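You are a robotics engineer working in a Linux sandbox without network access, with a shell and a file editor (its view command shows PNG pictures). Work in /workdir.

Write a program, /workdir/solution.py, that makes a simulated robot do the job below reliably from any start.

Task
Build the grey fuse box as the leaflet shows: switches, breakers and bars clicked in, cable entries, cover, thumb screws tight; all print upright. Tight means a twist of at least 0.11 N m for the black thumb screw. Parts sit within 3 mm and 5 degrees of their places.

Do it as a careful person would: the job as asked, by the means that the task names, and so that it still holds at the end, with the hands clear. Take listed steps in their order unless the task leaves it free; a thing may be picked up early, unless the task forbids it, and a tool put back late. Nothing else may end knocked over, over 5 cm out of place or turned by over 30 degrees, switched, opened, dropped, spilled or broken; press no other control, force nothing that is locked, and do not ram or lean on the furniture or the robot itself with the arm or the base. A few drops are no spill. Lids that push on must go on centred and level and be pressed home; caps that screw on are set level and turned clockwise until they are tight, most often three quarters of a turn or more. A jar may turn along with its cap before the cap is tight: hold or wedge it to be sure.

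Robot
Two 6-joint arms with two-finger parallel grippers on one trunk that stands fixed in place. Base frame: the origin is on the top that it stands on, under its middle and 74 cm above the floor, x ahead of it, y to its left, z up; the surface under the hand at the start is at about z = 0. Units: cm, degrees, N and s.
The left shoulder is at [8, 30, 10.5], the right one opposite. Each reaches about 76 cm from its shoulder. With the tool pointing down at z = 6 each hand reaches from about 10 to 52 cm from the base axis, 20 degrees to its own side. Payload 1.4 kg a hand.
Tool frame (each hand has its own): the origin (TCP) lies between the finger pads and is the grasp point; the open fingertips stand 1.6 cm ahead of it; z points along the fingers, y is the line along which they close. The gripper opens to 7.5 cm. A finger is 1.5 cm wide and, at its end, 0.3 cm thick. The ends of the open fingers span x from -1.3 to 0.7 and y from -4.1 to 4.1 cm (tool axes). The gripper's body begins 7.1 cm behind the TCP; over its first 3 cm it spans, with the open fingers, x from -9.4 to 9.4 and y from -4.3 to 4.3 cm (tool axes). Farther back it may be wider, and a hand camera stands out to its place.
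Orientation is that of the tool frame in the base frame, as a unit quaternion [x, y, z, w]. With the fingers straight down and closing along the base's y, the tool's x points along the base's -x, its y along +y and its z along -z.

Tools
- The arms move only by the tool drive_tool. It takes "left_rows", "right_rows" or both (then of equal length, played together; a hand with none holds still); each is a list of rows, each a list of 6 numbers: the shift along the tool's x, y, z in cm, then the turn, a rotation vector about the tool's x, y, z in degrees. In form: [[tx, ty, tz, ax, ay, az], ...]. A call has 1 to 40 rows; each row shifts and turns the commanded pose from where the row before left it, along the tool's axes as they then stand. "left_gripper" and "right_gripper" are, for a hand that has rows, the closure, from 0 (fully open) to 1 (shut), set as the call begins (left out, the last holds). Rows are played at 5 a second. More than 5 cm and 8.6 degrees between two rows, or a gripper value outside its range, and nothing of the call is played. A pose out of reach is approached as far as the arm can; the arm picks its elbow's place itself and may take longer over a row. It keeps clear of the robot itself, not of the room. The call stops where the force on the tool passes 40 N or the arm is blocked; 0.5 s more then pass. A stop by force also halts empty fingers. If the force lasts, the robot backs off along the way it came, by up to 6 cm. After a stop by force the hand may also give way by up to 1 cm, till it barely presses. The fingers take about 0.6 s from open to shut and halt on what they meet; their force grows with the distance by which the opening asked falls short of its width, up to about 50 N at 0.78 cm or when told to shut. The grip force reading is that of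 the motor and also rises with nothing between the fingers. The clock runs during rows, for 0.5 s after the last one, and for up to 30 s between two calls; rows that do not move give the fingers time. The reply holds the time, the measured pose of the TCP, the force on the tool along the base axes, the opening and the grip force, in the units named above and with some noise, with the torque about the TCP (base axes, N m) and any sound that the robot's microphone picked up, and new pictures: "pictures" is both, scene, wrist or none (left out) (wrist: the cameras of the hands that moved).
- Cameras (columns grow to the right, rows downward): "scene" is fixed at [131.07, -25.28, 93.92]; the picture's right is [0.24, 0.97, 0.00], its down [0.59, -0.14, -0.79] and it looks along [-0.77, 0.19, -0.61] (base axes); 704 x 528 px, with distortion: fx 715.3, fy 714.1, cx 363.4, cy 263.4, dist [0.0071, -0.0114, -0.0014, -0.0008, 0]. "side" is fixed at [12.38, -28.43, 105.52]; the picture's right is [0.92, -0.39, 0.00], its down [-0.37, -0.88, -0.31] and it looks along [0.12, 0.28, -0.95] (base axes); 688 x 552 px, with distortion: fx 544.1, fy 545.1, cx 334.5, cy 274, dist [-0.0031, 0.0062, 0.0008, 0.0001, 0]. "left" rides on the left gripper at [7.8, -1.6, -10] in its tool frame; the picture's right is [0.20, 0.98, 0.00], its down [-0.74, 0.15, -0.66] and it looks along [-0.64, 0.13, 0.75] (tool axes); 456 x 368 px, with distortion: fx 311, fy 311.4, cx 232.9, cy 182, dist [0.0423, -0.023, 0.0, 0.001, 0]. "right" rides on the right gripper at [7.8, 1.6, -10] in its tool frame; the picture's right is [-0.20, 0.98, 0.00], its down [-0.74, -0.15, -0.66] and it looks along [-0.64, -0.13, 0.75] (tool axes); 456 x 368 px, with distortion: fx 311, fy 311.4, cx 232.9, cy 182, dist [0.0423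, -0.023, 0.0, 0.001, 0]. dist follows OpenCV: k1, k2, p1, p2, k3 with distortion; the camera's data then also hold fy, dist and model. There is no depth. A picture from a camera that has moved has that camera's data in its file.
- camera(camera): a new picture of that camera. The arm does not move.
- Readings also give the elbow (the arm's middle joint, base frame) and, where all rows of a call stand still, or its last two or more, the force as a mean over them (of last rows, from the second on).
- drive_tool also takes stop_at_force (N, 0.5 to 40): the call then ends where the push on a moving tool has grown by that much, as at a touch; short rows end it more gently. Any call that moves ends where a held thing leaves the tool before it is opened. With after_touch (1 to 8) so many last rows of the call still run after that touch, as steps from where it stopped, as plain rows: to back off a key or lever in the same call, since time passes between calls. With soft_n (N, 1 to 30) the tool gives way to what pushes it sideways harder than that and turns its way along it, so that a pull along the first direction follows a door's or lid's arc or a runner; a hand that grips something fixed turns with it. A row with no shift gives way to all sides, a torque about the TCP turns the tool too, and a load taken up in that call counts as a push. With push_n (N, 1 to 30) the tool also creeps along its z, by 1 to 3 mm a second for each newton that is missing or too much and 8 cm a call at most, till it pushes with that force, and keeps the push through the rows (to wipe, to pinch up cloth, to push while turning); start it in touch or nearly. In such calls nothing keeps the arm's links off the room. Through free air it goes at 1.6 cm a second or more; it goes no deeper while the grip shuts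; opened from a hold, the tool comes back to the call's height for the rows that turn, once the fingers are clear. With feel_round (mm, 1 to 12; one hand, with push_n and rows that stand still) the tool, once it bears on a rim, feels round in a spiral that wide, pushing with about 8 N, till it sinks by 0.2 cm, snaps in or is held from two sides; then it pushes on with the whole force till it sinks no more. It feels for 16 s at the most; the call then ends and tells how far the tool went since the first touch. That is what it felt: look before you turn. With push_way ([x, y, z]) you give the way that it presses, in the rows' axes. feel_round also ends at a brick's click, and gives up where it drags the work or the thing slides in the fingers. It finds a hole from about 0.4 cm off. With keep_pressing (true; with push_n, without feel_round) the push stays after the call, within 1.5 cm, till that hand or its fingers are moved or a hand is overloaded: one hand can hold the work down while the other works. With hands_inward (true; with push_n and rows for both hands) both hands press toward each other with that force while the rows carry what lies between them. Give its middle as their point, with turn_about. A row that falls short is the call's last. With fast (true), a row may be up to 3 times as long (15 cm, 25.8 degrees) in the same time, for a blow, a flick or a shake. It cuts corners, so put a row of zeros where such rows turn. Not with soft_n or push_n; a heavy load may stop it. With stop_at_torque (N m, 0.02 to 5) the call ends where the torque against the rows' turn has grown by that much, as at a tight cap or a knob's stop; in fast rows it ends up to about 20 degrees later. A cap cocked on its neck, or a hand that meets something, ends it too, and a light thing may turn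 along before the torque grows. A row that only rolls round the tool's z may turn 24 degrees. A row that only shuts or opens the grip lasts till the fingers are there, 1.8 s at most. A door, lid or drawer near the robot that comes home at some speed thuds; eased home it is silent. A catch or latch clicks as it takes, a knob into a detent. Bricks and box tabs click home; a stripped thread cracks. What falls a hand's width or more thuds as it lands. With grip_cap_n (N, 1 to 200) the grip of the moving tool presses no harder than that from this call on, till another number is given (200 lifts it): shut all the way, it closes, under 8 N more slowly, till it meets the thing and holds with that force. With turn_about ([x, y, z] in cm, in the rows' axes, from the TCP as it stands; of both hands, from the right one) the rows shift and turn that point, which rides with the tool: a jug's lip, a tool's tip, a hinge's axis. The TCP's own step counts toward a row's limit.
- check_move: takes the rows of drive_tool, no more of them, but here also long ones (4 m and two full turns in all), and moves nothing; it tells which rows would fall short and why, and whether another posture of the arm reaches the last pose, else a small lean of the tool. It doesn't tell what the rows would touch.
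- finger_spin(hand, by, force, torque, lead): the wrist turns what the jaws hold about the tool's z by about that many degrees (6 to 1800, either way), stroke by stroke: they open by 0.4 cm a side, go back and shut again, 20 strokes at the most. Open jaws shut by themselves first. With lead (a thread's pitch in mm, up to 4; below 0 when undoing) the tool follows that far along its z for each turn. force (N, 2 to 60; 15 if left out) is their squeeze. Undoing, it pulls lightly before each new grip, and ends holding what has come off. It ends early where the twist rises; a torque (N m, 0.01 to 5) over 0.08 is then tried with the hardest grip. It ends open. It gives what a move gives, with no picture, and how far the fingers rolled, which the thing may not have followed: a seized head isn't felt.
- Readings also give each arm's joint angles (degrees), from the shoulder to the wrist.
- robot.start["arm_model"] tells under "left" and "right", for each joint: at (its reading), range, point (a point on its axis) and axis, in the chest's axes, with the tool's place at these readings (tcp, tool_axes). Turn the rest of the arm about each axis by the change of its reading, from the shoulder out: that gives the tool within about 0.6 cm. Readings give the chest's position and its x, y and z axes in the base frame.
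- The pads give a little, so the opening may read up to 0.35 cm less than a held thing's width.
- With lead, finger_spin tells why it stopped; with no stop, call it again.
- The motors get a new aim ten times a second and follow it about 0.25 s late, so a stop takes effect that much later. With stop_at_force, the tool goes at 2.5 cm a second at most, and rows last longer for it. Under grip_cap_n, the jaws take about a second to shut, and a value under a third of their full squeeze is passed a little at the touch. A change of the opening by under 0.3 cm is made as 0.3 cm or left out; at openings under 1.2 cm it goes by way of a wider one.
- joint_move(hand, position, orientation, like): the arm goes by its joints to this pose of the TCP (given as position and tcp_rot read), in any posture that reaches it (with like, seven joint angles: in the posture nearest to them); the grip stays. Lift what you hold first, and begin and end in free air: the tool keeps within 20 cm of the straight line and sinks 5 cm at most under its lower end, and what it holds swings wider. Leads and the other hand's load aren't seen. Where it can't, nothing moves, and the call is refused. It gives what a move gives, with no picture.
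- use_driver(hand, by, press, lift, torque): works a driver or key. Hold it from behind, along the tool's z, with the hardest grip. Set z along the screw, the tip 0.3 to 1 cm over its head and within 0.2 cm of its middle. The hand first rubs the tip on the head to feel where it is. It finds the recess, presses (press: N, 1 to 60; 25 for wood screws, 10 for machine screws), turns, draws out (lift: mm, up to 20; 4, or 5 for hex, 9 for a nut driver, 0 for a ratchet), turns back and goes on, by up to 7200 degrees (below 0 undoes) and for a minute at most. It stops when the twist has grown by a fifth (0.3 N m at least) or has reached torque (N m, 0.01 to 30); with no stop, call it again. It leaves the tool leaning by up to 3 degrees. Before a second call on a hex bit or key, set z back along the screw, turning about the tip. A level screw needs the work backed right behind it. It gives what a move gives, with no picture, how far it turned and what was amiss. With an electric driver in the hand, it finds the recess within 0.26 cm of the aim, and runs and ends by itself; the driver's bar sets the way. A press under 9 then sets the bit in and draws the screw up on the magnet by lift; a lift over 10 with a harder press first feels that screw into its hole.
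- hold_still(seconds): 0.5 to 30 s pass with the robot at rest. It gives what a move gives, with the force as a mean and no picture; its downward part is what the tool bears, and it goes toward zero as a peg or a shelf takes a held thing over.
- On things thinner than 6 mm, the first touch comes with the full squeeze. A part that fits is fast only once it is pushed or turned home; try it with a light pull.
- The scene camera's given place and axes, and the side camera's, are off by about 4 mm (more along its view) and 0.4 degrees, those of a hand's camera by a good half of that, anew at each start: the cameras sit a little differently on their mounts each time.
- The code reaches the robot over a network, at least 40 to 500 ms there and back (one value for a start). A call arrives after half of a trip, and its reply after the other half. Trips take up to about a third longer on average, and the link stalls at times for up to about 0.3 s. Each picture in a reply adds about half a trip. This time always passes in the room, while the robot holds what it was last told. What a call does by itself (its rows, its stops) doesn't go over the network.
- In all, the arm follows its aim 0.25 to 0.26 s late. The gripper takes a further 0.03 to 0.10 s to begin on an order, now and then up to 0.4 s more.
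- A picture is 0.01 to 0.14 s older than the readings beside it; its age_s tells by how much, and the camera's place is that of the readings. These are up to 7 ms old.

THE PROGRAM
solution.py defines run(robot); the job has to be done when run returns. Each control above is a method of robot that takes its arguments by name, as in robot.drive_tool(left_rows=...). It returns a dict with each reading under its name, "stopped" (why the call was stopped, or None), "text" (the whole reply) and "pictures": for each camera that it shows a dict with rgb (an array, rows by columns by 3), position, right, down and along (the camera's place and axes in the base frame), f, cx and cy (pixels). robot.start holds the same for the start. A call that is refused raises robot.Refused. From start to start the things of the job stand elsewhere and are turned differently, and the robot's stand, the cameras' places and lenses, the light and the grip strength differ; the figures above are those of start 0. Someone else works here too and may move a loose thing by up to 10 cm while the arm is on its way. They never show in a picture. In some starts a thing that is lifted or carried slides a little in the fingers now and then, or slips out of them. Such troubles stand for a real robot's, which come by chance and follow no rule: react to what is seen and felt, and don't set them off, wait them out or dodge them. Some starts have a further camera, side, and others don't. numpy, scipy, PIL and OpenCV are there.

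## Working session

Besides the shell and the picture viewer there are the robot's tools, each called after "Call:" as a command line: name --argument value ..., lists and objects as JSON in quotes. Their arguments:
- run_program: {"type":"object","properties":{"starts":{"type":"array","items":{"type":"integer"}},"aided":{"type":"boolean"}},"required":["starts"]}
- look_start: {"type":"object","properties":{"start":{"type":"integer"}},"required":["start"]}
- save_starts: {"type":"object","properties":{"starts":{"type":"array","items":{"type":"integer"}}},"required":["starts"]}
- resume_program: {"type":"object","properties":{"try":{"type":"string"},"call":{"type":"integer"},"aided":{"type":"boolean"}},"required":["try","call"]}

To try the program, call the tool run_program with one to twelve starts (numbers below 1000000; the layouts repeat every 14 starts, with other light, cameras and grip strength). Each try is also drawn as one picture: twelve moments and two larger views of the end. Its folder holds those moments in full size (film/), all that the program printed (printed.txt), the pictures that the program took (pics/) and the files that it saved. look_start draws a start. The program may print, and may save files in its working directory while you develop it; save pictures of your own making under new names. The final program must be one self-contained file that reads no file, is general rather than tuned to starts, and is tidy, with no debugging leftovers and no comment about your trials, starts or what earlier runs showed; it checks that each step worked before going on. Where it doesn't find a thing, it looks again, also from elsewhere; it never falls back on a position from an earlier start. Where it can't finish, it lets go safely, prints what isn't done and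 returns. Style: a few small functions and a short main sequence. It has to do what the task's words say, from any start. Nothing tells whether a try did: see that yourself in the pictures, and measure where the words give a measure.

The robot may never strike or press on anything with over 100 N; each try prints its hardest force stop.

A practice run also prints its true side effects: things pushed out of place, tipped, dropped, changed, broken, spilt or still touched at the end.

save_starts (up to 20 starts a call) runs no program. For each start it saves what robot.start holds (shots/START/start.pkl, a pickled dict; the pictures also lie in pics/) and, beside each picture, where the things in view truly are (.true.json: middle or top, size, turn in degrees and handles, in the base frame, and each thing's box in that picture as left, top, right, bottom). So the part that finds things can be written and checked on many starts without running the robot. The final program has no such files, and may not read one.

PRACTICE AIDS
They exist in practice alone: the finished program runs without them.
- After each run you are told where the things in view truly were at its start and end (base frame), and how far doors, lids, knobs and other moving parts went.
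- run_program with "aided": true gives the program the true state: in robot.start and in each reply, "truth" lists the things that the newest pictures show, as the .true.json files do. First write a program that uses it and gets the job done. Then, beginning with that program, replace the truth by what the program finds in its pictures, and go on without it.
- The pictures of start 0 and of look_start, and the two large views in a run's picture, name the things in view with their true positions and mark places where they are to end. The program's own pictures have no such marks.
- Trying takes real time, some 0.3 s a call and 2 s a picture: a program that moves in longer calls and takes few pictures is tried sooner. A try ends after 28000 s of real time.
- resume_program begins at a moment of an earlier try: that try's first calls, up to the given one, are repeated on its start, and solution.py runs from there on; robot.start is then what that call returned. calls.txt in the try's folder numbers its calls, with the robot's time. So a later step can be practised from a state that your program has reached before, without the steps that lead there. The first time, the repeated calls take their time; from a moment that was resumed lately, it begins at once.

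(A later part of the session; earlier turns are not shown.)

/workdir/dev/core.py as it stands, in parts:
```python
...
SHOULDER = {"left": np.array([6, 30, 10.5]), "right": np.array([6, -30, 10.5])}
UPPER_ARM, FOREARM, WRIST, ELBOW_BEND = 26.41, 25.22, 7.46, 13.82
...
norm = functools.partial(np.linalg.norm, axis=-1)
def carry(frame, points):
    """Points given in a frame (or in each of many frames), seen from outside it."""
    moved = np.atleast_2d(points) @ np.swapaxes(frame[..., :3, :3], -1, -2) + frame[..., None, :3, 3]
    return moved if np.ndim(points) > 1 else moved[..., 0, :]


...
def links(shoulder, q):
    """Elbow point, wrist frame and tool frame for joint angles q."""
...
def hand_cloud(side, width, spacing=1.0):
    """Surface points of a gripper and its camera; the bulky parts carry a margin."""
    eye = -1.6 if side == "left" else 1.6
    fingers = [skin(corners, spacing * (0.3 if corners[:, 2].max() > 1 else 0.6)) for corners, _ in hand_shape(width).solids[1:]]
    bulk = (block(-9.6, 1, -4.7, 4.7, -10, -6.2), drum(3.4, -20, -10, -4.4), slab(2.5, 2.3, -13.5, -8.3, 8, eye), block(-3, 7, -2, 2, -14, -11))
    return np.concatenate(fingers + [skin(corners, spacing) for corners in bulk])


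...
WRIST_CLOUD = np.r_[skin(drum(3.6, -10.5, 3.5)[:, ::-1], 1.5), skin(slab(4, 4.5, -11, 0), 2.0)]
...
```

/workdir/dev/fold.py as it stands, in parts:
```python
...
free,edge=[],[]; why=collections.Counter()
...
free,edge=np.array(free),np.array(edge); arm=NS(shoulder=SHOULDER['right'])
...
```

```bash
cd /workdir; cat src/i_job.py src/j_main.py
```

```text
# ---------------------------------------------------------------- looking about

UNKNOWN = Shape([(block(8, 58, -46, 48, 0, 9.3), GREY), (prism(1, -34, 20, [(50, 0), (64, 27), (80, 27), (80, 0)]), GREY)], 5)
SURVEY = {"left": [(30, 36), (46, 36), (48, 20), (30, 20), (36, 3), (47, 4), (26, 2), (14, 14), (12, 0)],
          "right": [(16, -35), (30, -30), (44, -26), (52, -10), (34, 0), (24, -8), (20, -22), (12, -10)]}


class Scout:
    """Both arms and what they know of the bench."""
    bench = None

    def __init__(self, robot):
        self.arms = [Arm(robot, side) for side in SHOULDER]
        self.active, self.mishaps = self.arms[0], (Trouble, robot.Refused)

    def survey(self, relief, scatter=0):
        """Views of the whole bench, and more of its middle from different sides."""
        views = []
        for arm in self.arms:
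            for spot in SURVEY[arm.side]:
                views.append(self.look_at(arm, np.r_[spot + np.random.uniform(-scatter, scatter, 2), 2], 31, relief))
            for count in range(3):
                views.append(self.look_at(arm, np.array([36, 1, 2]), 28, relief, views[len(views) - count:]))
        return views

    def explore(self):
        """Finds the box, calibrates the arms on it and finds the parts."""
        relief = Relief([(UNKNOWN, pose()), (STAND, pose())])
        for arm in self.arms:
            arm.play(forward(arm.shoulder, sweep(arm, arm.q, raised(arm, arm.q, 6))))
            arm.travel(HOME[arm.side], relief)
        for scatter in range(4):
            try:
                views = self.survey(relief, scatter)
                self.bench = Bench(calibrate(self.arms, views), views)
                return self.bench.search(views)
            except self.mishaps as trouble:
                print("Looking again:", trouble)
                for arm in self.arms:
                    arm.adjust(np.zeros(9))
        raise Trouble("the fuse box is not to be found")

    def move(self, arm, goal, relief, **options):
        """Takes one arm to a posture, once the other is out of the way."""
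        for other in self.arms:
            if other is not arm and np.abs(other.q - HOME[other.side]).max() > 12:
                other.travel(HOME[other.side], relief)
        self.active = arm
        arm.travel(goal, relief, **options)

    def look_at(self, arm, target, distance, relief, earlier=()):
        goal = next(viewpoints(arm, target, distance, relief, earlier), None)
        if goal is None:
            raise Trouble("no clear place to look from")
        self.move(arm, goal, relief, opening=OPENING)
        return arm.look()

    def look_round(self, target, distance, count, earlier=()):
        arm = self.active if abs(target[1]) < 7 and target[0] < 45 else self.arms[int(target[1] < 0)]
        views, relief = [], self.bench.relief()
        for _ in range(count):
            views.append(self.look_at(arm, target, distance, relief, [*earlier, *views]))
        return views

    def examine(self, part):
        """Looks closely at a part from two sides, and tells whether it is there. What has gone is looked for nearby."""
        views = self.look_round(part.centre, 16 + part.kind.shape.radius, 2)
        found = self.bench.review(views, part)
        there = found.score > 0.3
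        if there:
            part.pose, part.colour, part.score = found.pose, found.colour, found.score
            self.bench.parts = [other for other in self.bench.parts if other is part or overlap(other.item, part.item) < 0.3]
            part.pose = shift(z=-self.bench.hover(part, self.bench.relief(part))) @ part.pose
        gone = [other for other in self.bench.gone(views) if other is not part] + [part] * (not there)
        for other in gone:
            views += self.look_round(other.centre, 32, 3)
            self.bench.parts.remove(other)
        if gone or any(self.bench.missing(kind) for kind in LOOSE):
            self.bench.search(views)
        return there

    def find(self, kind, colour, seat):
        """A loose part of this kind and colour, freshly seen; one that is at the seat comes first.

        If there is none, the bench is searched again, in the end also for the parts that are in doubt."""
        def rank(part):
            return 2 * (part.colour != colour) + 0.5 * part.failures - part.score - 20 * (norm(part.pose[:3, 3] - seat) < 4)

        for attempt in range(3):
            for part in sorted((part for part in self.bench.parts if part.kind is kind), key=rank):
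                if part in self.bench.parts and (part.colour == colour or not self.bench.missing(kind)) and self.examine(part) and part.colour == colour:
                    return part
            if attempt or self.bench.missing(kind):
                views = self.survey(self.bench.relief(), 3)
                self.bench.parts = [part for part in self.bench.parts if not attempt or part.kind is not kind and part.score > 0.6]
                self.bench.search(views, on_top=attempt > 0)
        raise Trouble(f"no {kind.name} is to be found")

    def follow(self, view, part, spread=(0.5, 0.5, 0.3, 2, 2, 4), starts=None, axes=np.eye(3)):
        """Brings a part's pose up to date with a view; gives the share of its edges that show where they should."""
        best = None, -1
        for start in [part.pose] + view.likeliest(part.item, self.bench.items(part), 1.5) if starts is None else starts:
            (place,), score = fit([view], (part.item[0], start), self.bench.items(part), spread, (12, 7, 4, 3, 2), axes)
            best = (place, score) if score > best[1] + 0.04 else best
            if best[1] > 0.62:
                break
        part.pose, part.score = best
        return part.score

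    def follow_box(self, view):
        old = self.bench.box.pose
        if self.follow(view, self.bench.box, (0.3, 0.3, 0.3, 0.5, 0.5, 0.7)) < 0.3:
            self.bench.box.pose = old
            raise Trouble("the fuse box is not where it was")

    def find_box(self):
        """Looks at the box from above; if it has moved, looks again and tries places far from the old one."""
        box, views = self.bench.box, []
        box.level()
        for reach, swing in ((2, 2), (11, 20), (18, 40)):
            views += self.look_round(box.centre, 32, 1, views)
            old = box.pose
            if self.follow(views[-1], box, (1, 1, 0.3, 1, 1, 3), [old] + views[-1].likeliest(box.item, [], reach, swing)) > 0.4:
                return box.level()
            box.pose = old
        raise Trouble("the fuse box is not to be found")


# ---------------------------------------------------------------- handling parts

SLIDES = np.array([pose(turn(Y, swing), (x, 0, z + 1)) @ shift(z=-1) for x, z, swing in (
    (0, 0, 0), (0, 0.5, 0), (0.5, 0, 0), (-0.5, 0, 0), (0, 0, 12), (0, 0, -12), (0.5, 0.5, 0), (-0.5, 0.5, 0), (0, 1, 0), (0, -0.5, 0))])


class Fitter(Scout):
    """Takes parts to their seats. held is the pose of a part in the frame of the tool that holds it, gap its width there."""
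    held = None

    def pick(self, part, hold):
        arm, relative = hold.arm, inv(part.pose) @ hold.tool
        self.move(arm, posture(arm, hold.tool @ shift(z=-BACK_OFF)), self.bench.relief(), opening=hold.opening)
        for back in (2.2, 0):
            view = arm.look()
            if self.follow(view, part) < 0.15 or part in self.bench.gone([view]):
                raise Trouble(f"the {part.kind.name} has moved")
            arm.steer(part.pose @ relative @ shift(z=-back), min(0.2, 0.5 * hold.play + 0.05))
        offset = twist(inv(part.pose @ relative) @ arm.tool)
        if norm(offset[:3]) > 0.5:
            raise Trouble(f"the fingers met something beside the {part.kind.name}")
        offset *= (1, 0, 1, 0, 1, 0)
        self.held, self.gap = inv(hold.grip @ pose(turn(offset[3:]), offset[:3])), hold.width
        arm.grip(0)
        self.check_width(arm, part)
        arm.play(forward(arm.shoulder, np.array([raised(arm, arm.q, height) for height in (0.7, 1.5, 3)])))
        self.check_hold(arm, part)

    def check_width(self, arm, part):
        """The opening has to suit the grip; fingers on a thin shank may also have caught its collar."""
        if not -0.55 < arm.width - self.gap < (0.25 if self.gap > 0.6 else 1):
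            raise Trouble(f"the {part.kind.name} is not rightly in the fingers")

    def check_hold(self, arm, part):
        """Looks how the part lies between the fingers, where it may have slid."""
        self.check_width(arm, part)
        view, tool, part.pose = arm.look(), arm.tool, arm.tool @ self.held
        self.follow(view, part, (0.4, 0.06, 0.4, 1, 6, 1), tool @ SLIDES @ self.held, tool[:3, :3])
        self.held = inv(tool) @ part.pose
        return view

    def bring(self, arm, part, place):
        load = carry(self.held, part.kind.shape.points)
        self.move(arm, posture(arm, place @ inv(self.held)), self.bench.relief(part), load=load)

    def let_go(self, arm, opening):
        self.held = None
        arm.grip(opening)
        arm.play(forward(arm.shoulder, np.array([posture(arm, arm.tool @ shift(z=-back)) for back in (1, 2, 3, BACK_OFF)])))

    def park(self, part, hold):
        arm = hold.arm
        self.bring(arm, part, shift(z=2) @ hold.place)
        self.check_hold(arm, part)
        arm.steer(shift(z=-0.8) @ hold.place @ inv(self.held), give=0.8)
        part.pose = arm.tool @ self.held
        part.drop(self.bench.relief(part))
        self.let_go(arm, hold.opening)

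    def recover(self, part, hold):
        """After a mishap: puts back what the hand still holds, and gets the hand clear."""
        arm = hold.arm
        try:
            if self.held is not None:
                self.check_width(arm, part)
                if not arm.steer(shift(z=1) @ arm.tool):
                    raise Trouble(f"the {part.kind.name} is stuck")
                return self.park(part, hold)
        except Trouble:
            part.pose = arm.tool @ self.held
            part.drop(self.bench.relief(part))
        self.let_go(arm, arm.width + 1 if self.held is not None and arm.width > 0.2 else arm.width)

    def line_up(self, arm, part, seat):
        """Sees the held part and the box in one picture, and steers the part to a pose in the box's frame."""
        self.follow_box(self.check_hold(arm, part))
        return arm.steer(self.bench.box.pose @ seat @ inv(self.held), 0.1)

    def off_seat(self, place, seat):
        return twist(inv(self.bench.box.pose @ seat) @ place)

    def slip_in(self, arm, seat, side):
        """Gets a cable entry into its narrow cut-out: one corner first, sideways till it touches, then level."""
        corner = shift(1.74 * side)
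        steps = [(-0.3, 3.3, 10), (-0.3, 2.3, 10), (-0.05, 2.3, 10), (0.2, 2.3, 10), (0.2, 2.1, 5), (0.15, 1.8, 1), (0.1, 1.4, 0)]
        path = [self.bench.box.pose @ seat @ shift(x * side, 0, z) @ corner @ pose(turn(Y, tilt * side)) @ inv(corner) @ inv(self.held)
                for x, z, tilt in steps]
        arm.steer(path[0], 0.1)
        arm.steer(path[1], 0.1, 0.6)
        arm.play(path[2:])

    def press_home(self, arm, part, seat):
        """Presses a part that is nearly in its seat; tells whether it clicked or, if it has no catch, went all the way."""
        for force in part.kind.forces:
            if not (part.kind.clicks and arm.snapped):
                arm.push((arm.tool @ self.held)[:3, 3], force)
        print("   pressed", arm.snapped, self.off_seat(arm.tool @ self.held, seat))
        return arm.snapped if part.kind.clicks else self.off_seat(arm.tool @ self.held, seat)[2] < 0.4

    def push_in(self, arm, part, seat):
        """Lowers a part by sight and presses it home; where it catches, tries a little to each side."""
        for attempt, miss in enumerate(MISSES):
            aim = pose(place=miss) @ seat
            self.line_up(arm, part, aim @ shift(z=part.kind.way_in[2] - 0.4))
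            if part.kind is ENTRY:
                self.slip_in(arm, seat, (-1) ** attempt)
            self.line_up(arm, part, aim)
            print("   lowered", self.off_seat(arm.tool @ self.held, seat))
            if self.off_seat(arm.tool @ self.held, seat)[2] < 0.8 and self.press_home(arm, part, seat):
                return True
            arm.steer(shift(z=0.6) @ arm.tool)

    def probe(self, arm, place):
        """Lowers the held screw from above a pose till it is stopped; gives where its tip was then."""
        arm.steer(shift(z=0.5) @ place @ inv(self.held), 0.1)
        arm.steer(shift(z=-1.8) @ place @ inv(self.held), give=0.7, step=0.4)
        return (arm.touch @ self.held)[:3, 3]

    def rub(self, arm, mouth):
        """Slides the tip of a screw that is through the cover round on the post, till it drops in; the cover gives way."""
        start, arm.strain = arm.tool @ self.held, np.zeros(6)
        arm.nudge(shift(z=-0.55) @ arm.tool)
        for radius in 0.075 * np.sqrt(np.arange(1, 40)):
            tip = arm.tool @ self.held
            print("   X rub", tip[:3, 3] - mouth[:3, 3])
            if tip[2, 3] < mouth[2, 3] - 0.6:
                break
            spot = start[:3, 3] + radius * turn(Z, 2700 * radius) @ X
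            if arm.nudge(pose(start[:3, :3], (*spot[:2], tip[2, 3])) @ inv(self.held)) > 1.5:
                break
        arm.ease()
        arm.steer(shift(z=-1.2) @ arm.tool, give=0.7, step=0.4)
        return (arm.touch @ self.held)[:3, 3]

    def feel_in(self, arm, part, seat):
        """Finds the hole for a screw. A touch on the cover beside it tells how far the tip is from the camera;
        then the tip hops to wherever the hole is likeliest, till it sinks through the cover."""
        for side in (0.9, -0.9, 0.9, -0.9):
            self.line_up(arm, part, seat @ shift(z=MOUTH + 1))
            tip = self.probe(arm, pose(place=side * arm.tool[:3, 1]) @ self.bench.box.pose @ seat @ shift(z=MOUTH))
            rebound = (arm.tool @ self.held)[2, 3] - tip[2]
            view = self.check_hold(arm, part)
            self.follow_box(view)
            mouth, tip = self.bench.box.pose @ seat @ shift(z=MOUTH), part.pose[:3, 3]
            error = tip - view.at_height(view.pixels(tip), mouth[2, 3] + rebound)
            if abs(error[2]) > 0.8:
                raise Trouble("the screw does not lie in the fingers as it seemed")
            mouth = pose(place=error) @ mouth
            spots = mouth[:3, 3] + 0.05 * (np.argwhere(np.ones((33, 33, 1))) - (16, 16, 0))
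            odds = np.exp(-(norm(spots - mouth[:3, 3]) / 0.4) ** 2)
            print("   X mouth", mouth[:3, 3] - (self.bench.box.pose @ seat @ shift(z=MOUTH))[:3, 3], rebound)
            for _ in range(10):
                arm.play([shift(z=mouth[2, 3] + 0.5 - tip[2]) @ arm.tool])
                tip = self.probe(arm, pose(mouth[:3, :3], spots[odds.argmax()]))
                print("   X hop aim", spots[odds.argmax()][:2] - mouth[:2, 3], "tip", tip - mouth[:3, 3])
                if mouth[2, 3] - tip[2] > 0.22:
                    break
                odds *= 1 - 0.8 * np.exp(-(norm((spots - tip)[:, :2]) / 0.2) ** 2)
            if 0.22 < mouth[2, 3] - tip[2] < 0.75:
                tip = self.rub(arm, mouth)
                print("   X rubbed", tip - mouth[:3, 3])
            if mouth[2, 3] - tip[2] >= 0.75:
                return True
            arm.steer(shift(z=1.2) @ arm.tool)

    def insert(self, part, hold, seat):
        arm, way_in = hold.arm, pose(place=part.kind.way_in)
        seat = min(seat @ part.kind.twins, key=lambda twin: np.abs(self.bench.box.pose @ twin - hold.place).max())
        self.bring(arm, part, hold.place @ way_in @ shift(z=2))
        self.line_up(arm, part, seat @ way_in)
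        if not (self.feel_in if part.kind is SCREW else self.push_in)(arm, part, seat):
            arm.steer(self.bench.box.pose @ seat @ way_in @ inv(self.held))
            raise Trouble(f"the {part.kind.name} does not go in")
        part.pose = self.bench.box.pose @ seat
        self.let_go(arm, hold.opening)

    def sits(self, part, seat):
        """Whether a part, as last seen, is in a seat."""
        off = min(self.off_seat(part.pose, seat @ part.kind.twins), key=lambda off: norm(off[3:]))
        print("   sits?", off)
        return norm(off[:3]) < 0.7 and norm(off[3:5]) < 7 and (abs(off[5]) < 7 or part.kind is SCREW)

    def advance(self, part, seat, tried):
        """Takes a part to its seat, or else to where it can be gripped better; tells whether it is now seated."""
        seats = self.bench.box.pose @ seat @ part.kind.twins
        first = hold = plan(self.bench, self.arms, part, seats, tried)
        arm = hold.arm
        try:
            self.pick(part, hold)
            hold, arm.snapped = plan(self.bench, self.arms, part, seats, tried, arm), False
            if not hold.seat:
                return self.park(part, hold)
            self.insert(part, hold, seat)
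        except self.mishaps as trouble:
            print("Trouble:", trouble)
            part.failures += 1
            if not (hold.seat and part.kind.clicks and arm.snapped):
                return self.recover(part, first)
            self.let_go(arm, hold.opening)
        finally:
            tried.append(hold.tool)
        if part.kind.clicks:
            return True
        view = arm.look()
        self.follow_box(view)
        return self.follow(view, part) > (0.68 if part.kind is SCREW else 0.2) and self.sits(part, seat)


SCREW_LEVEL, MOUTH = 5.35, 0.95  # the start of a post's thread, and the way from there up to the top of the cover
MISSES = [(0, 0, 0), (0, 0, 0), (-0.1, 0.1, 0), (0.1, -0.1, 0), (-0.1, -0.1, 0), (0.1, 0.1, 0)]
LOOSE = (SWITCH, BREAKER, *BARS.values(), ENTRY, COVER, SCREW)
MODULES = ((SWITCH, RED, -6.3), (SWITCH, BLACK, -2.7), *((BREAKER, BLUE if slot < 3 else YELLOW, 1.8 * slot) for slot in range(5)))
STEPS = ([(kind, colour, shift(x, 0, 0.7)) for kind, colour, x in MODULES] + [(BARS[colour], colour, shift(x, 6.7, 0.4)) for colour, x in SOCKETS.items()]
         + [(ENTRY, BLACK, shift(x, -9.35, 0.8)) for x in (-4, 4)] + [(COVER, WHITE, shift(z=3.6))] + [(SCREW, BLACK, shift(*post, SCREW_LEVEL)) for post in POSTS])


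# ---------------------------------------------------------------- thumb screws and the whole job

STROKE_STEP, HEAD_OPENING = 8.0, 3.8
THREAD, THREAD_TURN = 0.55, 2200  # a screw's way down, and the turn that it takes
SNUG, TIGHT = 0.12, 0.25  # N m


def stroke(arm, relief, spot):
    """Tool poses for the longest clockwise turn of the fingers' pads about an upright axis; the hand leans where that helps."""
    runs = []
    for lean in range(-18, 19, 6):
        tools = pose(turn(Z, np.arange(0, -720, -STROKE_STEP)) @ turn(X, 180) @ turn(Y, lean), spot) @ shift(z=-1)
        q = joints(arm.shoulder, tools)
        fine = (slack(q - arm.offsets) > 5) & (relief.room(arm_cloud(arm, q, HEAD_OPENING)) > 0.1) & ~folds_up(arm, q)
        run = max((tools[first:first + np.argmin(np.r_[fine[first:first + 26], False])] for first in range(len(tools) // 2)), key=len)
        runs.append((len(run) - 0.5 * abs(lean), arm, run))
    return max(runs, key=lambda run: run[0])


class Builder(Fitter):
    """turned holds the angle by which the screw in each post has been run down."""

    def __init__(self, robot):
        super().__init__(robot)
        self.turned = dict.fromkeys(POSTS, 0)

    def turn_head(self, arm, way, firm):
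        """One stroke on a screw's head, and the way back; gives the angle turned, and whether the twist stopped it."""
        arm.steer(way[0])
        arm.grip(0, 200 if firm else 10)
        if not 2.0 < arm.width < 2.7:
            raise Trouble("the screw's head is not between the fingers")
        start = arm.tool
        path = np.concatenate([between(a, b, sweep=STROKE_STEP / 2 + 0.5) for a, b in zip(way[:8], way[1:])]) if firm else way[1:]
        stopped = arm.play(path, stop_at_torque=TIGHT if firm else SNUG)["stopped"]
        angle = (30 - angles(arm.tool[:3, :3] @ start[:3, :3].T)[2]) % 360 - 30
        print("   stroke", firm, round(angle, 1), arm.reply[arm.side + "_torque"], bool(stopped))
        arm.grip(HEAD_OPENING)
        arm.play(way[max(0, int(angle / STROKE_STEP)):0:-1])
        return angle, bool(stopped)

    def run_down(self, post, most=np.inf, part=None):
        """Runs a screw that stands in its post down with a light grip, to an angle or till it stalls, and turns it tight with a firm one.

        A stall counts as tight only once the screw has had about the turns that its thread takes."""
        box, head = self.bench.box, np.r_[post, SCREW_LEVEL + 1.95]
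        spot, relief = carry(box.pose, head), self.bench.relief(part)
        _, arm, way = max((stroke(arm, relief, spot) for arm in self.arms), key=lambda run: run[0])
        if len(way) < 3:
            raise Trouble("no room to turn the screw")
        print("   strokes of", len(way), arm.side, way[0][2, 2])
        self.move(arm, posture(arm, shift(z=4) @ way[0]), self.bench.relief(), opening=HEAD_OPENING)
        self.follow_box(arm.look())
        way, firm, stalls, begun = pose(place=carry(box.pose, head) - spot) @ way, False, 0, self.turned[post]
        try:
            arm.steer(shift(z=2) @ way[0])
            while self.turned[post] < most:
                angle, stopped = self.turn_head(arm, way, firm)
                self.turned[post] += angle
                if firm and stopped and angle < np.interp(self.turned[post] / THREAD_TURN, (0.7, 0.75, 0.95), (-30, 3.5, 7)):
                    print("   tight", self.turned)
                    return
                firm, stalls = stopped, (stalls + 1) * (angle < 10)
                if stalls > 11 or self.turned[post] - begun > 1.6 * THREAD_TURN:
                    raise Trouble("the screw does not run down")
        finally:
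            self.let_go(arm, HEAD_OPENING)

    def build(self, kind, colour, seat):
        """Takes one part to its seat, putting it down and gripping it anew as often as need be.

        A screw is run only half down, so that the cover can still give way to the other."""
        tried, setbacks, post = [], 0, tuple(seat[:2, 3])
        while len(tried) < 25 and setbacks < 7:
            try:
                self.find_box()
                part = self.find(kind, colour, (self.bench.box.pose @ seat)[:3, 3])
                if kind is SCREW and (self.turned[post] > 500 or self.sits(part, seat)) or self.advance(part, seat, tried):
                    if kind is SCREW:
                        self.run_down(post, THREAD_TURN / 2, part)
                    return self.bench.join(part, seat @ shift(z=-THREAD / 2 * (kind is SCREW)))
            except self.mishaps as trouble:
                print("Trouble:", trouble)
                setbacks += 1
        raise Trouble(f"the {kind.name} could not be mounted")

    def tighten(self, post):
        for _ in range(6):
            try:
                self.find_box()
                return self.run_down(post)
            except self.mishaps as trouble:
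                print("Trouble:", trouble)
        raise Trouble("a thumb screw could not be tightened")

    def rest(self):
        for arm in self.arms:
            with contextlib.suppress(*self.mishaps):
                arm.travel(HOME[arm.side], self.bench.relief())


def run(robot):
    builder = Builder(robot)
    left = [(f"{step[0].name} mounted", builder.build, step) for step in STEPS] + [("thumb screw tight", builder.tighten, [post]) for post in POSTS[::-1]]
    try:
        builder.explore()
        while left:
            name, step, arguments = left[0]
            step(*arguments)
            print("Done:", name)
            del left[0]
    except builder.mishaps as trouble:
        print(f"Gave up: {trouble}. Not done: {', '.join(name for name, *_ in left)}.")
    if builder.bench:
        builder.rest()
```

```bash
cd /workdir; dev/py dev/fold.py; cat dev/exp9.py; cat dev/rig.py; ls runs | tail -30
```

```text
Counter({'every row is in reach': 2061, "the arm would meet the robot's body": 539}) 25096 539
edge flagged 0.11317254174397032 free flagged 0.0030682180427159707
edge neither 0.46567717996289426 stand room at edges Counter({np.float64(0.0): 266, np.float64(1.0): 101, np.float64(2.0): 85, np.float64(0.6): 39, np.float64(0.2): 21, np.float64(0.4): 19, np.float64(0.1): 8})
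[129. -51. 140.  78.  25. -67.] [  9. -16.  13.] cam [ 15. -21.  23.] 0.4
[-52.   5. 134.  70.  -6.  21.] [ 15. -36.   4.] cam [ 17. -33.  16.] 1.0
[-52. -39. 138.  73. -46. -65.] [ 20. -34.  11.] cam [  8. -37.  13.] 0.2
[ 46. -12. 141.  68.  -5.  29.] [ 10. -21.   4.] cam [  4. -20.  16.] 1.0
[ 41. -10. 153.  67.  43. -44.] [ 19. -37.   7.] cam [ 16. -34.  19.] 1.0
[ 41. -26. 151.  76.  53. -57.] [ 21. -37.  12.] cam [ 17. -35.  24.] 1.0
[-17. -38. 132.  77. -16. -20.] [ 17. -30.  12.] cam [  7. -31.  19.] 0.6
[-89. -21. 140.  75. -10.  82.] [ 13. -41.   6.] cam [ 20. -44.  17.] 2.0
[-36.   6. 141.  76. -38.  10.] [ 18. -25.   8.] cam [ 16. -29.  20.] 1.0
[ 23. -12. 150.  55. -41.  94.] [ 13. -11.   6.] cam [ 18. -10.  18.] 1.0
[ 85. -20. 140.  66.  13. -49.] [ 14. -18.   6.] cam [ 16. -24.  17.] 2.0
[-109.  -40.  148.   70.  -45.  -79.] [ 11. -43.   7.] cam [  0. -36.   8.] 1.0
[-26. -36. 136.  81.  -8.  78.] [ 18. -29.  10.] cam [ 21. -23.  21.] 0.6
[-13. -25. 137.  73.  -4.  33.] [ 16. -29.   7.] cam [ 13. -23.  18.] 2.0
[  4. -46. 146.  65. -18.  63.] [ 17. -20.   9.] cam [ 12. -16.  19.] 2.0
[  9. -27. 131.  76. -28. -22.] [ 16. -22.  11.] cam [  9. -29.  19.] 0.2
[ 92. -40. 149.  69.  35. -50.] [ 18. -21.   9.] cam [ 17. -28.  20.] 1.0
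[-64.  14. 129.  71.   1.   5.] [ 11. -40.   3.] cam [ 13. -38.  15.] 0.4
[-12. -27. 135.  79.  -3. -23.] [ 14. -32.   9.] cam [  7. -33.  20.] 1.0
[-81. -19. 134.  60.   4.  -4.] [  7. -46.   6.] cam [  7. -37.  15.] 0.2
[-42. -33. 138.  79. -26.  72.] [ 21. -28.  12.] cam [ 23. -26.  24.] 2.0
[ 23. -16. 147.  66. -36.  59.] [ 10. -15.   7.] cam [ 10. -14.  20.] 2.0
[-12. -16. 135.  71.  10. -16.] [ 16. -36.   7.] cam [ 10. -34.  18.] 0.2
[ -2. -24. 144.  65. -22.  22.] [ 16. -23.   6.] cam [ 10. -22.  17.] 1.0
[ 23. -39. 151.  59.  -9.  95.] [ 17. -18.   5.] cam [ 15. -12.  16.] 2.0
[ 45. -32. 141.  69.  17. -43.] [ 19. -28.   8.] cam [ 15. -34.  19.] 1.0
[-133.  -37.  147.   84.  -56.   57.] [ 14. -45.  16.] cam [ 11. -42.  28.] 1.0
[-73.  -2. 132.  64.   6.  -8.] [  8. -44.   4.] cam [  8. -38.  15.] 0.6
[ 15. -45. 144.  74.  40.  88.] [ 19. -34.   8.] cam [ 17. -22.  11.] 1.0
[-31. -54. 147.  66.  20. -67.] [ 11. -44.  10.] cam [  2. -42.  19.] 1.0
[ 51. -41. 158.  56.  28. -51.] [ 20. -30.   4.] cam [ 15. -36.  14.] 0.6
[ 65.   1. 136.  71.  27. -10.] [ 17. -25.   6.] cam [ 12. -25.  17.] 0.2
[-67.  -3. 128.  76. -10.   1.] [ 13. -40.   7.] cam [ 12. -36.  20.] 2.0
[ -9.  -3. 139.  72. -14.  48.] [ 15. -24.   5.] cam [ 18. -20.  17.] 2.0
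[-77. -28. 140.  74. -30.  24.] [ 17. -36.  10.] cam [ 15. -31.  21.] 1.0
[-39. -38. 133.  79.   0.  34.] [ 15. -34.  11.] cam [ 13. -25.  20.] 1.0
[-47. -28. 139.  70. -15.  36.] [ 18. -33.   8.] cam [ 17. -27.  19.] 2.0
[-84.  19. 124.  74.  -6.   4.] [  9. -42.   3.] cam [ 10. -42.  16.] 0.6
[-70. -18. 137.  69. -12. -58.] [ 10. -42.   5.] cam [  1. -40.  15.] 2.0
[-91. -33. 137.  82. -29.  79.] [ 18. -40.  13.] cam [ 20. -42.  26.] 1.0
from rig import *
def run(robot):
    sys.stdout=open('log.txt','w',buffering=1); rng=np.random.default_rng(1); A={}
    for side in SHOULDER:
        a=A[side]=Arm.__new__(Arm); a.robot=robot; a.side=side; a.offsets=np.zeros(6); a.shoulder=SHOULDER[side]; a.snapped=False; a.take(robot.start)
    for a in A.values():
        a.take(robot.hold_still(seconds=.5)); a.play(forward(a.shoulder,sweep(a,a.q,raised(a,a.q,8)))); a.play(forward(a.shoulder,sweep(a,a.q,HOME[a.side])))
    out=[]
    while len(out)<2600:
        a=A['right' if len(out)%5 else 'left']; s=1 if a.side=='right' else -1
        if len(out)<5: a.take(robot.hold_still(seconds=.5))
        p=np.array([rng.uniform(6,34),s*rng.uniform(-50,14),rng.uniform(1,26)])
        R=turn(Z,rng.uniform(0,360))@turn(X,180)@turn(Y,rng.uniform(-70,70))@turn(X,rng.uniform(-30,30))
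        q=joints(a.shoulder,pose(R,p))
        if slack(q)<2 or q[2]<105 and rng.random()<.8: continue
        way=np.linspace(a.q,q,31)[1:]
        rows=a.rows(forward(a.shoulder,way),(400,400))
        try: t=robot.check_move(**{a.side+'_rows':rows})['text']
        except robot.Refused as e: print('refused',e); continue
        out.append((a.side,a.q,q,t))
        if len(out)%100==0: pickle.dump(out,open('fold.pkl','wb')); print(len(out),sum('body' in o[3] for o in out))
"""dev harness: logging robot proxy, checkpoints, snapshots"""
from data import *
import core,sys,os,re,traceback
K={k.name:k for k in NAME.values()}
G=NS(n=0,last=None,F=None,truth=[],verbose=2,quiet=0,pic=0)
def sounds(r):
    t=' '.join(l for l in r['text'].split('\n') if not re.match(r'time_s|left_|right_|chest|(left|right) joints allow|stops so far',l))
    return re.sub(r' \((left|right) hand\): the force on the tool changed by as much as was asked.*?(?=heard|$)',' (touch) ',t)[:420]
_search=Bench.search
def search(self,views,**k):
    n=len(self.parts); _search(self,views,**k); print(' search of %d views:'%len(views),'; '.join('%s %.2f %s t%.0f'%(pname(p),p.score,p.centre.round(1),np.degrees(np.arccos(p.pose[2,2].clip(-1,1)))) for p in self.parts[n:]),'| missing',[k.name for k in LOOSE if self.missing(k)])
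class Proxy:
    def __init__(s,robot): s.r=robot; s.start=robot.start; s.Refused=robot.Refused
    def __getattr__(s,name):
        f=getattr(s.r,name)
        def call(**k):
            r=f(**k); G.n+=1
            if r.get('truth'): G.truth=r['truth']
            if name=='check_move' and 'every row' not in r['text'] and os.environ.get('CHK'): print('   check',r['text'][:110])
            if name=='finger_spin': print('   spin',k,r['text'].replace('\n',' ; ')[:1500])
            if name not in('camera','check_move'):
                G.last=r; G.lastn=G.n
                side='right' if 'right_rows' in k or k.get('hand')=='right' else 'left'
                snd=sounds(r)
                if G.verbose>1 or snd or r['stopped']:
                    o={a:b for a,b in k.items() if not a.endswith('_rows')}; rows=np.array(k.get(side+'_rows',np.zeros((0,6))))
                    print('   #%d %.0fs %s%d'%(G.n,r['time_s'],side[0],len(rows)),rows.sum(0)[:3],o or '','at',np.array(r[side+'_position']),'F',np.array(r[side+'_ft_force']),'w',r[side+'_gripper_width'],snd)
            return r
        return call
def state(F):
    B=F.bench
    return dict(arms=[{k:v for k,v in a.__dict__.items() if k not in('robot','reply')} for a in F.arms],box=B.box.pose,parts=[(p.kind.name,p.colour,p.pose,p.score) for p in B.parts],mounted=[(p.kind.name,p.colour,p.seat) for p in B.mounted],
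      rest={k:v for k,v in F.__dict__.items() if k not in('arms','bench','active','mishaps')},ground=getattr(B,'origin',B.box.pose),dir=G.dir)
def checkpoint(F,tag=''):
    if not os.path.exists('around.npz'): np.savez_compressed('around.npz',s=F.bench.surroundings.astype(np.float32),g=F.bench.ground.height)
    pickle.dump(state(F),open('ck%04d.pkl'%G.lastn,'wb')); print('== ck',G.lastn,tag)
def fill(B,D):
    B.box=Part(BOX,GREY,D['box']); B.parts=[]; B.mounted=[]
    for k,c,seat in D.get('mounted',[]): B.parts.append(p:=Part(K[k],c,D['box']@seat)); B.join(p,seat)
    for k,c,T,sc,*_ in D['parts']: B.parts.append(Part(K[k],c,T,sc))
    return B
def bench_of(v): return fill(Bench.__new__(Bench),v.D.state)
_join=Bench.join
def join(self,part,seat): part.seat=seat; _join(self,part,seat)
Bench.join=join
def restore(robot,d,n):
    D=pickle.load(open(f'{d}/ck{n:04d}.pkl','rb')); F=Fitter.__new__(Fitter); F.__dict__.update(D['rest']); F.arms=[]
    for a in D['arms']:
        A=Arm.__new__(Arm); A.snapped=False; A.__dict__.update(a); A.robot=robot; F.arms.append(A)
        if robot: A.take(robot.start)
    B=F.bench=Bench.__new__(Bench); Z_=np.load(d+'/around.npz'); B.surroundings=Z_['s']; B.ground=Relief([],Z_['g']); B.box=Part(BOX,GREY,D['box']); B.parts=[]
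    fill(B,D)
    G.n=G.lastn=n; G.F=F; F.active=F.arms[0]; F.mishaps=(Trouble,)
    return F
def look(self):
    r=self.robot.camera(camera=self.side); pic=dict(r['pictures'][self.side]); v=View(pic,self); v.n=G.n; self.snapped|='snap' in r['text']
    if 'heard' in r['text']: print('   camera heard',sounds(r))
    pic['rgb']=cv2.imencode('.jpg',pic['rgb'][...,::-1],[cv2.IMWRITE_JPEG_QUALITY,97,cv2.IMWRITE_JPEG_SAMPLING_FACTOR,cv2.IMWRITE_JPEG_SAMPLING_FACTOR_444])[1]
    pickle.dump(dict(side=self.side,reading=self.reading,width=self.width,mount=self.mount,offsets=self.offsets,shoulder=self.shoulder,pic=pic,truth=r.get('truth'),
        state=state(G.F) if G.F else None),open('v%04d.pkl'%G.n,'wb'))
    return v
def loadview(d,n):
    D=NS(**pickle.load(open(f'{d}/v{n:04d}.pkl','rb'))); a=Stub(); a.__dict__.update({k:getattr(D,k) for k in('side','reading','width','mount','offsets','shoulder')})
    D.pic['rgb']=cv2.imdecode(D.pic['rgb'],1)[...,::-1]; v=View(D.pic,a); v.n=n; v.D=D; return v
def desc(ch,kind): return ' | '.join('%s w%.1f (%.0f,%.0f t%.0f) T%.0f%s p%.1f'%(m.arm.side[0],m.width,*carry(m.place,kind.shape.centre)[:2],np.degrees(np.arccos(m.place[2,2].clip(-1,1))),np.degrees(np.arccos(-m.tool[2,2].clip(-1,1))),' SK%d'%m.skew if m.skew else '',m.play) for m in ch)
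def pname(p): return CN.get(p.colour,'')+' '+p.kind.name
def truth_of(p):
    T=[t for t in G.truth if kind_of(t) is K[p.kind.name]]
    if not T: return ''
    t=min(T,key=lambda t:norm(p.centre-t['centre'])); return 'TRUE %s %s y%d t%d'%(t['name'][:9],t['centre'],t['yaw'],t['tilt'])
_follow=Scout.follow
def follow(self,view,part,*a,**k):
    old=part.pose; c=part.centre; sc=_follow(self,view,part,*a,**k)
    if not G.quiet: note(view,part,old,sc)
    return sc
def note(view,part,old,sc):
    print('  v%d fit %s %.2f at'%(view.n,pname(part),sc),part.centre,'moved',part.centre-carry(old,part.kind.shape.centre),angles(part.pose[:3,:3]@old[:3,:3].T).round(1),truth_of(part))
    pickle.dump((part.kind.name,part.colour,old,part.pose,sc),open('fits%04d.pkl'%view.n,'ab'))
_check=Fitter.check_hold
def check_hold(self,arm,part):
    old=arm.tool@self.held; G.quiet=1
    try: v=_check(self,arm,part)
    finally: G.quiet=0
    note(v,part,old,part.score); return v
_plan=core.plan
def plan(B,arms,part,*a):
    h=_plan(B,arms,part,*a); print(' plan',pname(part),'c%.0f'%DEBUG[-2][-1],desc(DEBUG[-1],part.kind)); return h
_examine=Scout.examine
def examine(self,part):
    if G.last: checkpoint(self,pname(part))
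    c=part.centre; r=_examine(self,part); print(' examined v%d'%G.n,pname(part),'%.2f'%part.score,part.centre,'moved',part.centre-c,'t%.0f'%np.degrees(np.arccos(part.pose[2,2].clip(-1,1))),truth_of(part)); return r
def begin(robot):
    Bench.search=search; core.plan=plan; Fitter.check_hold=check_hold; Scout.examine=examine
    sys.stdout=open('log.txt','w',buffering=1); G.dir=os.getcwd()
    Arm.look=look; Scout.follow=follow
    return Proxy(robot)
024_start375
024_start376
024_start377
025_start378
025_start379
025_start380
025_start381
025_start382
025_start383
025_start384
025_start385
025_start386
025_start387
025_start388
025_start389
027_start374
028_start390
028_start391
028_start394
028_start395
028_start396
028_start397
028_start398
028_start399
028_start400
028_start401
028_start402
028_start403
029_start401
030_start386
```

```bash
cd /workdir; cat > dev/fold2.py <<'E'
from fold import *
a=NS(shoulder=SHOULDER['right'],side='right')
def seg(P,s,e):
    w=(e-s)[...,None,:]; aw=P-s[...,None,:]; sh=np.clip((aw*w).sum(-1)/(norm(w)**2+1e-9),0,1); return norm(aw-sh[...,None]*w)
def feats(q):
    el,wr,tool=links(a.shoulder,q); H=carry(tool,hand_cloud('right',7.5,2.0)); W=carry(wr,WRIST_CLOUD[::3]); n=len(q)
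    S=np.tile(a.shoulder,(n,1)); j1=S+2*np.stack([np.cos(np.radians(q[:,0])),np.sin(np.radians(q[:,0])),0*q[:,0]],1)
    c=carry(wr,-WRIST*Z); F=el[:,None]+np.linspace(0,1,8)[None,:,None]*(c-el)[:,None]
    o=np.zeros((n,3))
    return np.stack([seg(H,S-10*Z,S).min(1),seg(H,j1,el).min(1),seg(H,o,o+60*Z).min(1),seg(W,S-10*Z,S).min(1),seg(W,j1,el).min(1),seg(W,o,o+60*Z).min(1),seg(F,o,o+60*Z).min(1),seg(H,S*(1,-1,1)-10*Z,S*(1,-1,1)).min(1),seg(H,el,c).min(1)],1)
if __name__=='__main__':
    fe=feats(edge); ff=np.concatenate([feats(free[i:i+2000]) for i in range(0,len(free),2000)])
    names='H-base H-upper H-stand W-base W-upper W-stand F-stand H-other H-fore'.split()
    for i,n in enumerate(names): print(n,'free pct',np.percentile(ff[:,i],[0,.05,.2,1,5]).round(1),'edge pct',np.percentile(fe[:,i],[0,5,25,50,75]).round(1))
    pickle.dump((fe,ff),open('/tmp/f.pkl','wb'))
    m=(fe[:,0]>7.5)&(fe[:,1]>7)
    print(m.sum())
    for q,f in list(zip(edge[m],fe[m]))[:60]: print(q.round(),f.round(1))
    print(np.histogram(fe[~m,0],np.arange(0,12,.5)))
E
dev/py dev/fold2.py
```

```text
H-base free pct [3.1 4.1 4.7 5.9 8.2] edge pct [3.3 4.4 5.8 6.7 9.5]
H-upper free pct [1.2 1.7 2.2 3.6 5.8] edge pct [1.  1.8 3.3 4.8 7.9]
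H-stand free pct [ 0.1  0.3  1.1  4.7 12. ] edge pct [ 0.   0.7 10.6 22.7 31.3]
W-base free pct [ 5.2  7.6  9.6 12.4 16.2] edge pct [ 5.  10.3 13.4 16.  17.8]
W-upper free pct [ 3.5  6.   7.5 10.5 13.9] edge pct [ 3.3  8.6 11.4 13.6 15.4]
W-stand free pct [ 0.   0.3  0.9  5.1 14.8] edge pct [ 0.1  0.5 10.2 26.1 34.8]
F-stand free pct [ 1.3  3.8  6.1 11.6 18.9] edge pct [ 0.7  5.1 16.  24.2 29.4]
H-other free pct [10.5 14.  17.3 23.6 32.8] edge pct [11.4 20.3 37.3 49.2 59.3]
H-fore free pct [2.6 2.6 2.6 2.6 2.8] edge pct [2.6 2.7 3.  3.6 4. ]
153
[ 84.   2. 116.  52.  47.  69.] [24.  21.8  0.9 27.5 20.2  4.5  9.1 26.5  2.7]
[ 100.   27.  106.   38.   58. -109.] [32.  25.4  3.  33.3 20.4  1.1  1.3 14.3  3.1]
[101.  -8. 122.  76.  34.  90.] [14.5 12.6  4.7 21.3 17.4  0.4  7.3 32.7  2.9]
[ 23. -12. 150.  55. -41.  94.] [ 8.   7.5 14.5 11.7  9.7 26.1 30.  39.4  2.7]
[-90.  22. 128.  74. -27.  14.] [ 9.6  7.3 39.4 18.9 15.4 49.2 42.2 67.9  3.3]
[ 89.  20. 110.  59.  32. -24.] [18.  12.3  2.3 28.5 20.7  1.9  6.4 22.6  3. ]
[ 86.   0. 123.  47.  12.  22.] [15.4 12.8  3.6 25.3 19.5  3.6  8.8 23.8  4.1]
[ 95.   9. 132.  30.  57. -84.] [24.  19.4  0.1 23.8 17.7  0.3  5.5 24.3  2.9]
[ 88.  18. 107.  23.  30.  23.] [28.6 26.   1.3 33.2 20.3  2.8  7.  11.4  3.1]
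[ 103.   -3.  109.   71.   34. -104.] [21.2 18.4  0.5 27.1 21.1  0.6  4.8 26.7  3. ]
[103.  -6. 114.  80.  15. -47.] [15.8 13.   1.2 24.  18.8  0.3  6.4 31.   3.7]
[ 93.  11. 114.  39.  23. -51.] [23.5 19.3  0.6 29.9 20.   0.2  4.5 17.   3.6]
[ 98.  12.  95.  81.  20. -56.] [24.1 17.5  0.2 31.  21.3  0.6  2.3 22.6  3.5]
[  96.    2.  137.   12.   61. -102.] [23.7 20.8  0.8 22.2 16.2  0.3  7.5 23.1  3.2]
[ 83.  -6. 131.  44.  19.  79.] [19.4 17.6  1.4 22.1 18.2  6.  11.6 28.6  3.8]
[  94.    8.  142.   -3.   51. -110.] [23.2 20.4  1.2 20.1 15.1  0.6  8.2 22.2  2.8]
[ 69.   9. 134.  -1. -51. -28.] [21.1 20.9  5.4 22.9 16.8 12.  16.5 20.3  2.7]
[ 74. -10. 149.  -8. -28. -34.] [18.4 17.8  2.3 17.  13.   9.8 16.7 24.   3.2]
[  94.    6.  160.  -19.   60. -104.] [16.5 14.5  6.7 12.4  9.2  1.  14.4 29.4  3.3]
[101.  -9. 126.  13.  45.  21.] [23.2 21.2  0.4 26.1 18.5  0.9  8.3 20.   2.7]
[ 85.  19. 136.  51.  57. -52.] [16.2 11.8  5.7 18.4 16.5  4.   8.9 32.7  2.9]
[ 93. -12. 149.  55.  46. -49.] [10.1  8.8 10.4 12.2 10.3  3.6 13.3 37.5  2.7]
[-102.  -34.  152.   52.  -35.   70.] [ 9.7  8.3 38.5 10.8  9.  36.9 19.5 68.5  2.9]
[ 91.  12. 120.  18.   1. -47.] [25.1 23.1  2.5 28.9 19.4  1.2  5.7 13.8  4.2]
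[ 72.  -5. 136.  41.  -8.  96.] [18.7 17.2  0.4 20.6 17.3 10.4 15.6 27.8  4. ]
[ 94.  13. 128.  20.  53. -88.] [27.  21.2  0.8 26.  18.2  0.6  4.6 20.1  2.8]
[ 95.  -5. 118.  29.   4. -40.] [21.5 19.2  0.1 29.1 19.6  0.3  6.6 20.2  4.1]
[-92.  17. 145.  55. -47.  38.] [ 9.6  9.1 39.2 13.3 11.7 43.7 39.9 67.3  2.7]
[ 80.   4. 156. -47.  -5.  -0.] [20.4 18.3  5.5 13.9 11.2  7.4 15.3 20.   4.3]
[-96.  -8. 144.  52. -34.  88.] [11.1 10.6 41.6 14.7 12.8 44.1 29.1 71.1  2.9]
[ 89.  -8. 113.  57.  47.  81.] [24.  21.8  0.6 27.4 20.5  3.   9.  27.2  2.7]
[-85.  29. 122.  83. -20.  18.] [ 8.6  8.2 38.8 20.8 15.9 51.3 45.3 67.4  3.3]
[ 97. -11. 119.  53.  63.  77.] [23.  20.9  0.7 25.6 20.   0.8  8.6 28.1  3.4]
[  96.   -4.  137.   55.   18. -102.] [12.6 11.2  5.7 17.6 15.4  0.4  8.8 32.7  3.9]
[  93.   13.  129.   16.   47. -108.] [26.9 22.7  0.7 25.6 18.   0.1  5.2 20.7  2.8]
[ 80.  -4. 141. -10.   7.  27.] [22.6 20.8  2.1 20.  15.2  6.5 13.2 19.4  4.2]
[ 76. -17. 144.  61.  22. -66.] [ 9.4  7.6 12.8 13.4 11.4  9.5 16.5 39.1  3.6]
[ 90.  13. 120.  70.  11. -68.] [16.3 14.3  2.5 22.8 18.8  1.8  6.2 29.9  4. ]
[101. -35. 152.  56.  40. -77.] [ 9.   7.6 10.9 10.3  8.5  7.4 19.1 38.9  2.8]
[-68. -16. 142.  73. -58. -98.] [ 8.5  7.8 37.2 13.  10.7 41.7 25.6 64.3  3. ]
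[ 94.   5. 148.  10.  50. -75.] [17.8 15.5  4.5 18.3 13.5  0.4 10.2 27.2  2.9]
[ 92.  35. 106.  76.  35. -10.] [16.7  9.6  1.7 27.8 21.   0.7  5.  22.8  2.9]
[ 97. -15. 160. -15.  45.  35.] [15.6 13.7  4.2 12.1  9.1  2.4 16.6 27.6  2.6]
[ 93. -32. 142.  24.   8. -14.] [ 9.9  7.9  0.8 19.1 15.2  3.8 17.8 31.2  4. ]
[ 92.  22. 120.  29.  63. -84.] [28.8 19.8  1.1 28.9 19.4  0.6  5.2 20.   3.2]
[-78. -29. 149.  36. -62. -52.] [ 9.2  8.4 39.7 14.8 13.  39.2 19.9 69.2  3.2]
[ 93.  12. 106.  56.  27. -56.] [26.4 19.   0.7 30.7 20.6  0.3  4.8 18.6  3.2]
[102.  -3. 117.  61.  57.  76.] [21.6 19.2  1.2 25.2 20.5  0.4  5.1 27.3  3.1]
[-111.   21.  125.   79.  -22.   34.] [10.6  9.3 41.2 20.1 15.9 48.3 40.7 70.3  3.4]
[ 85.   6. 126.  44.  36. 107.] [22.6 20.6  1.1 24.6 19.   4.3  9.  22.8  2.9]
[ 95.  -6. 120.  31.  61.  58.] [27.1 23.8  0.  28.2 19.4  0.5  7.  23.3  3.1]
[ 90.  32. 111.  68.  53. -49.] [23.2 14.5  1.4 26.9 21.   1.4  5.9 24.1  2.9]
[ 93.   3. 119.   6.  31.   8.] [26.9 24.9  0.9 28.4 19.5  0.1  5.3 14.6  3.1]
[ 37.   2. 131.  73. -18.  23.] [ 9.2  8.  16.6 17.9 14.8 23.4 27.5 42.2  3.8]
[ 92.  -1. 139.  -2.  35.  17.] [20.7 19.8  1.8 21.1 15.8  1.3  9.2 19.4  3. ]
[-79.   0. 135.  68. -18.  19.] [ 8.9  7.  36.2 16.8 14.1 46.8 32.7 64.4  3.9]
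[-97. -23. 147.  53. -24.  42.] [ 9.   7.5 38.5 13.1 11.3 41.1 22.8 66.5  3.5]
[ 88.  17. 117.  67.  25. -11.] [12.4  8.4  2.8 24.4 20.   2.8  7.4 28.   3.4]
[ 43.   4. 138.  63. -35.  21.] [10.1  7.7 11.6 16.1 13.7 21.6 26.1 38.2  2.9]
[ 86. -23. 165. -23.  12.   6.] [13.6 12.   4.4  9.8  7.4  7.2 19.7 27.4  4. ]
(array([ 0,  0,  0,  0,  0,  0,  1,  8, 27, 27, 41, 49, 73, 82, 24, 19, 17,  5,  5,  2,  2,  1,  2]), array([ 0. ,  0.5,  1. ,  1.5,  2. ,  2.5,  3. ,  3.5,  4. ,  4.5,  5. ,  5.5,  6. ,  6.5,  7. ,  7.5,  8. ,  8.5,  9. ,  9.5, 10. , 10.5, 11. , 11.5]))
```

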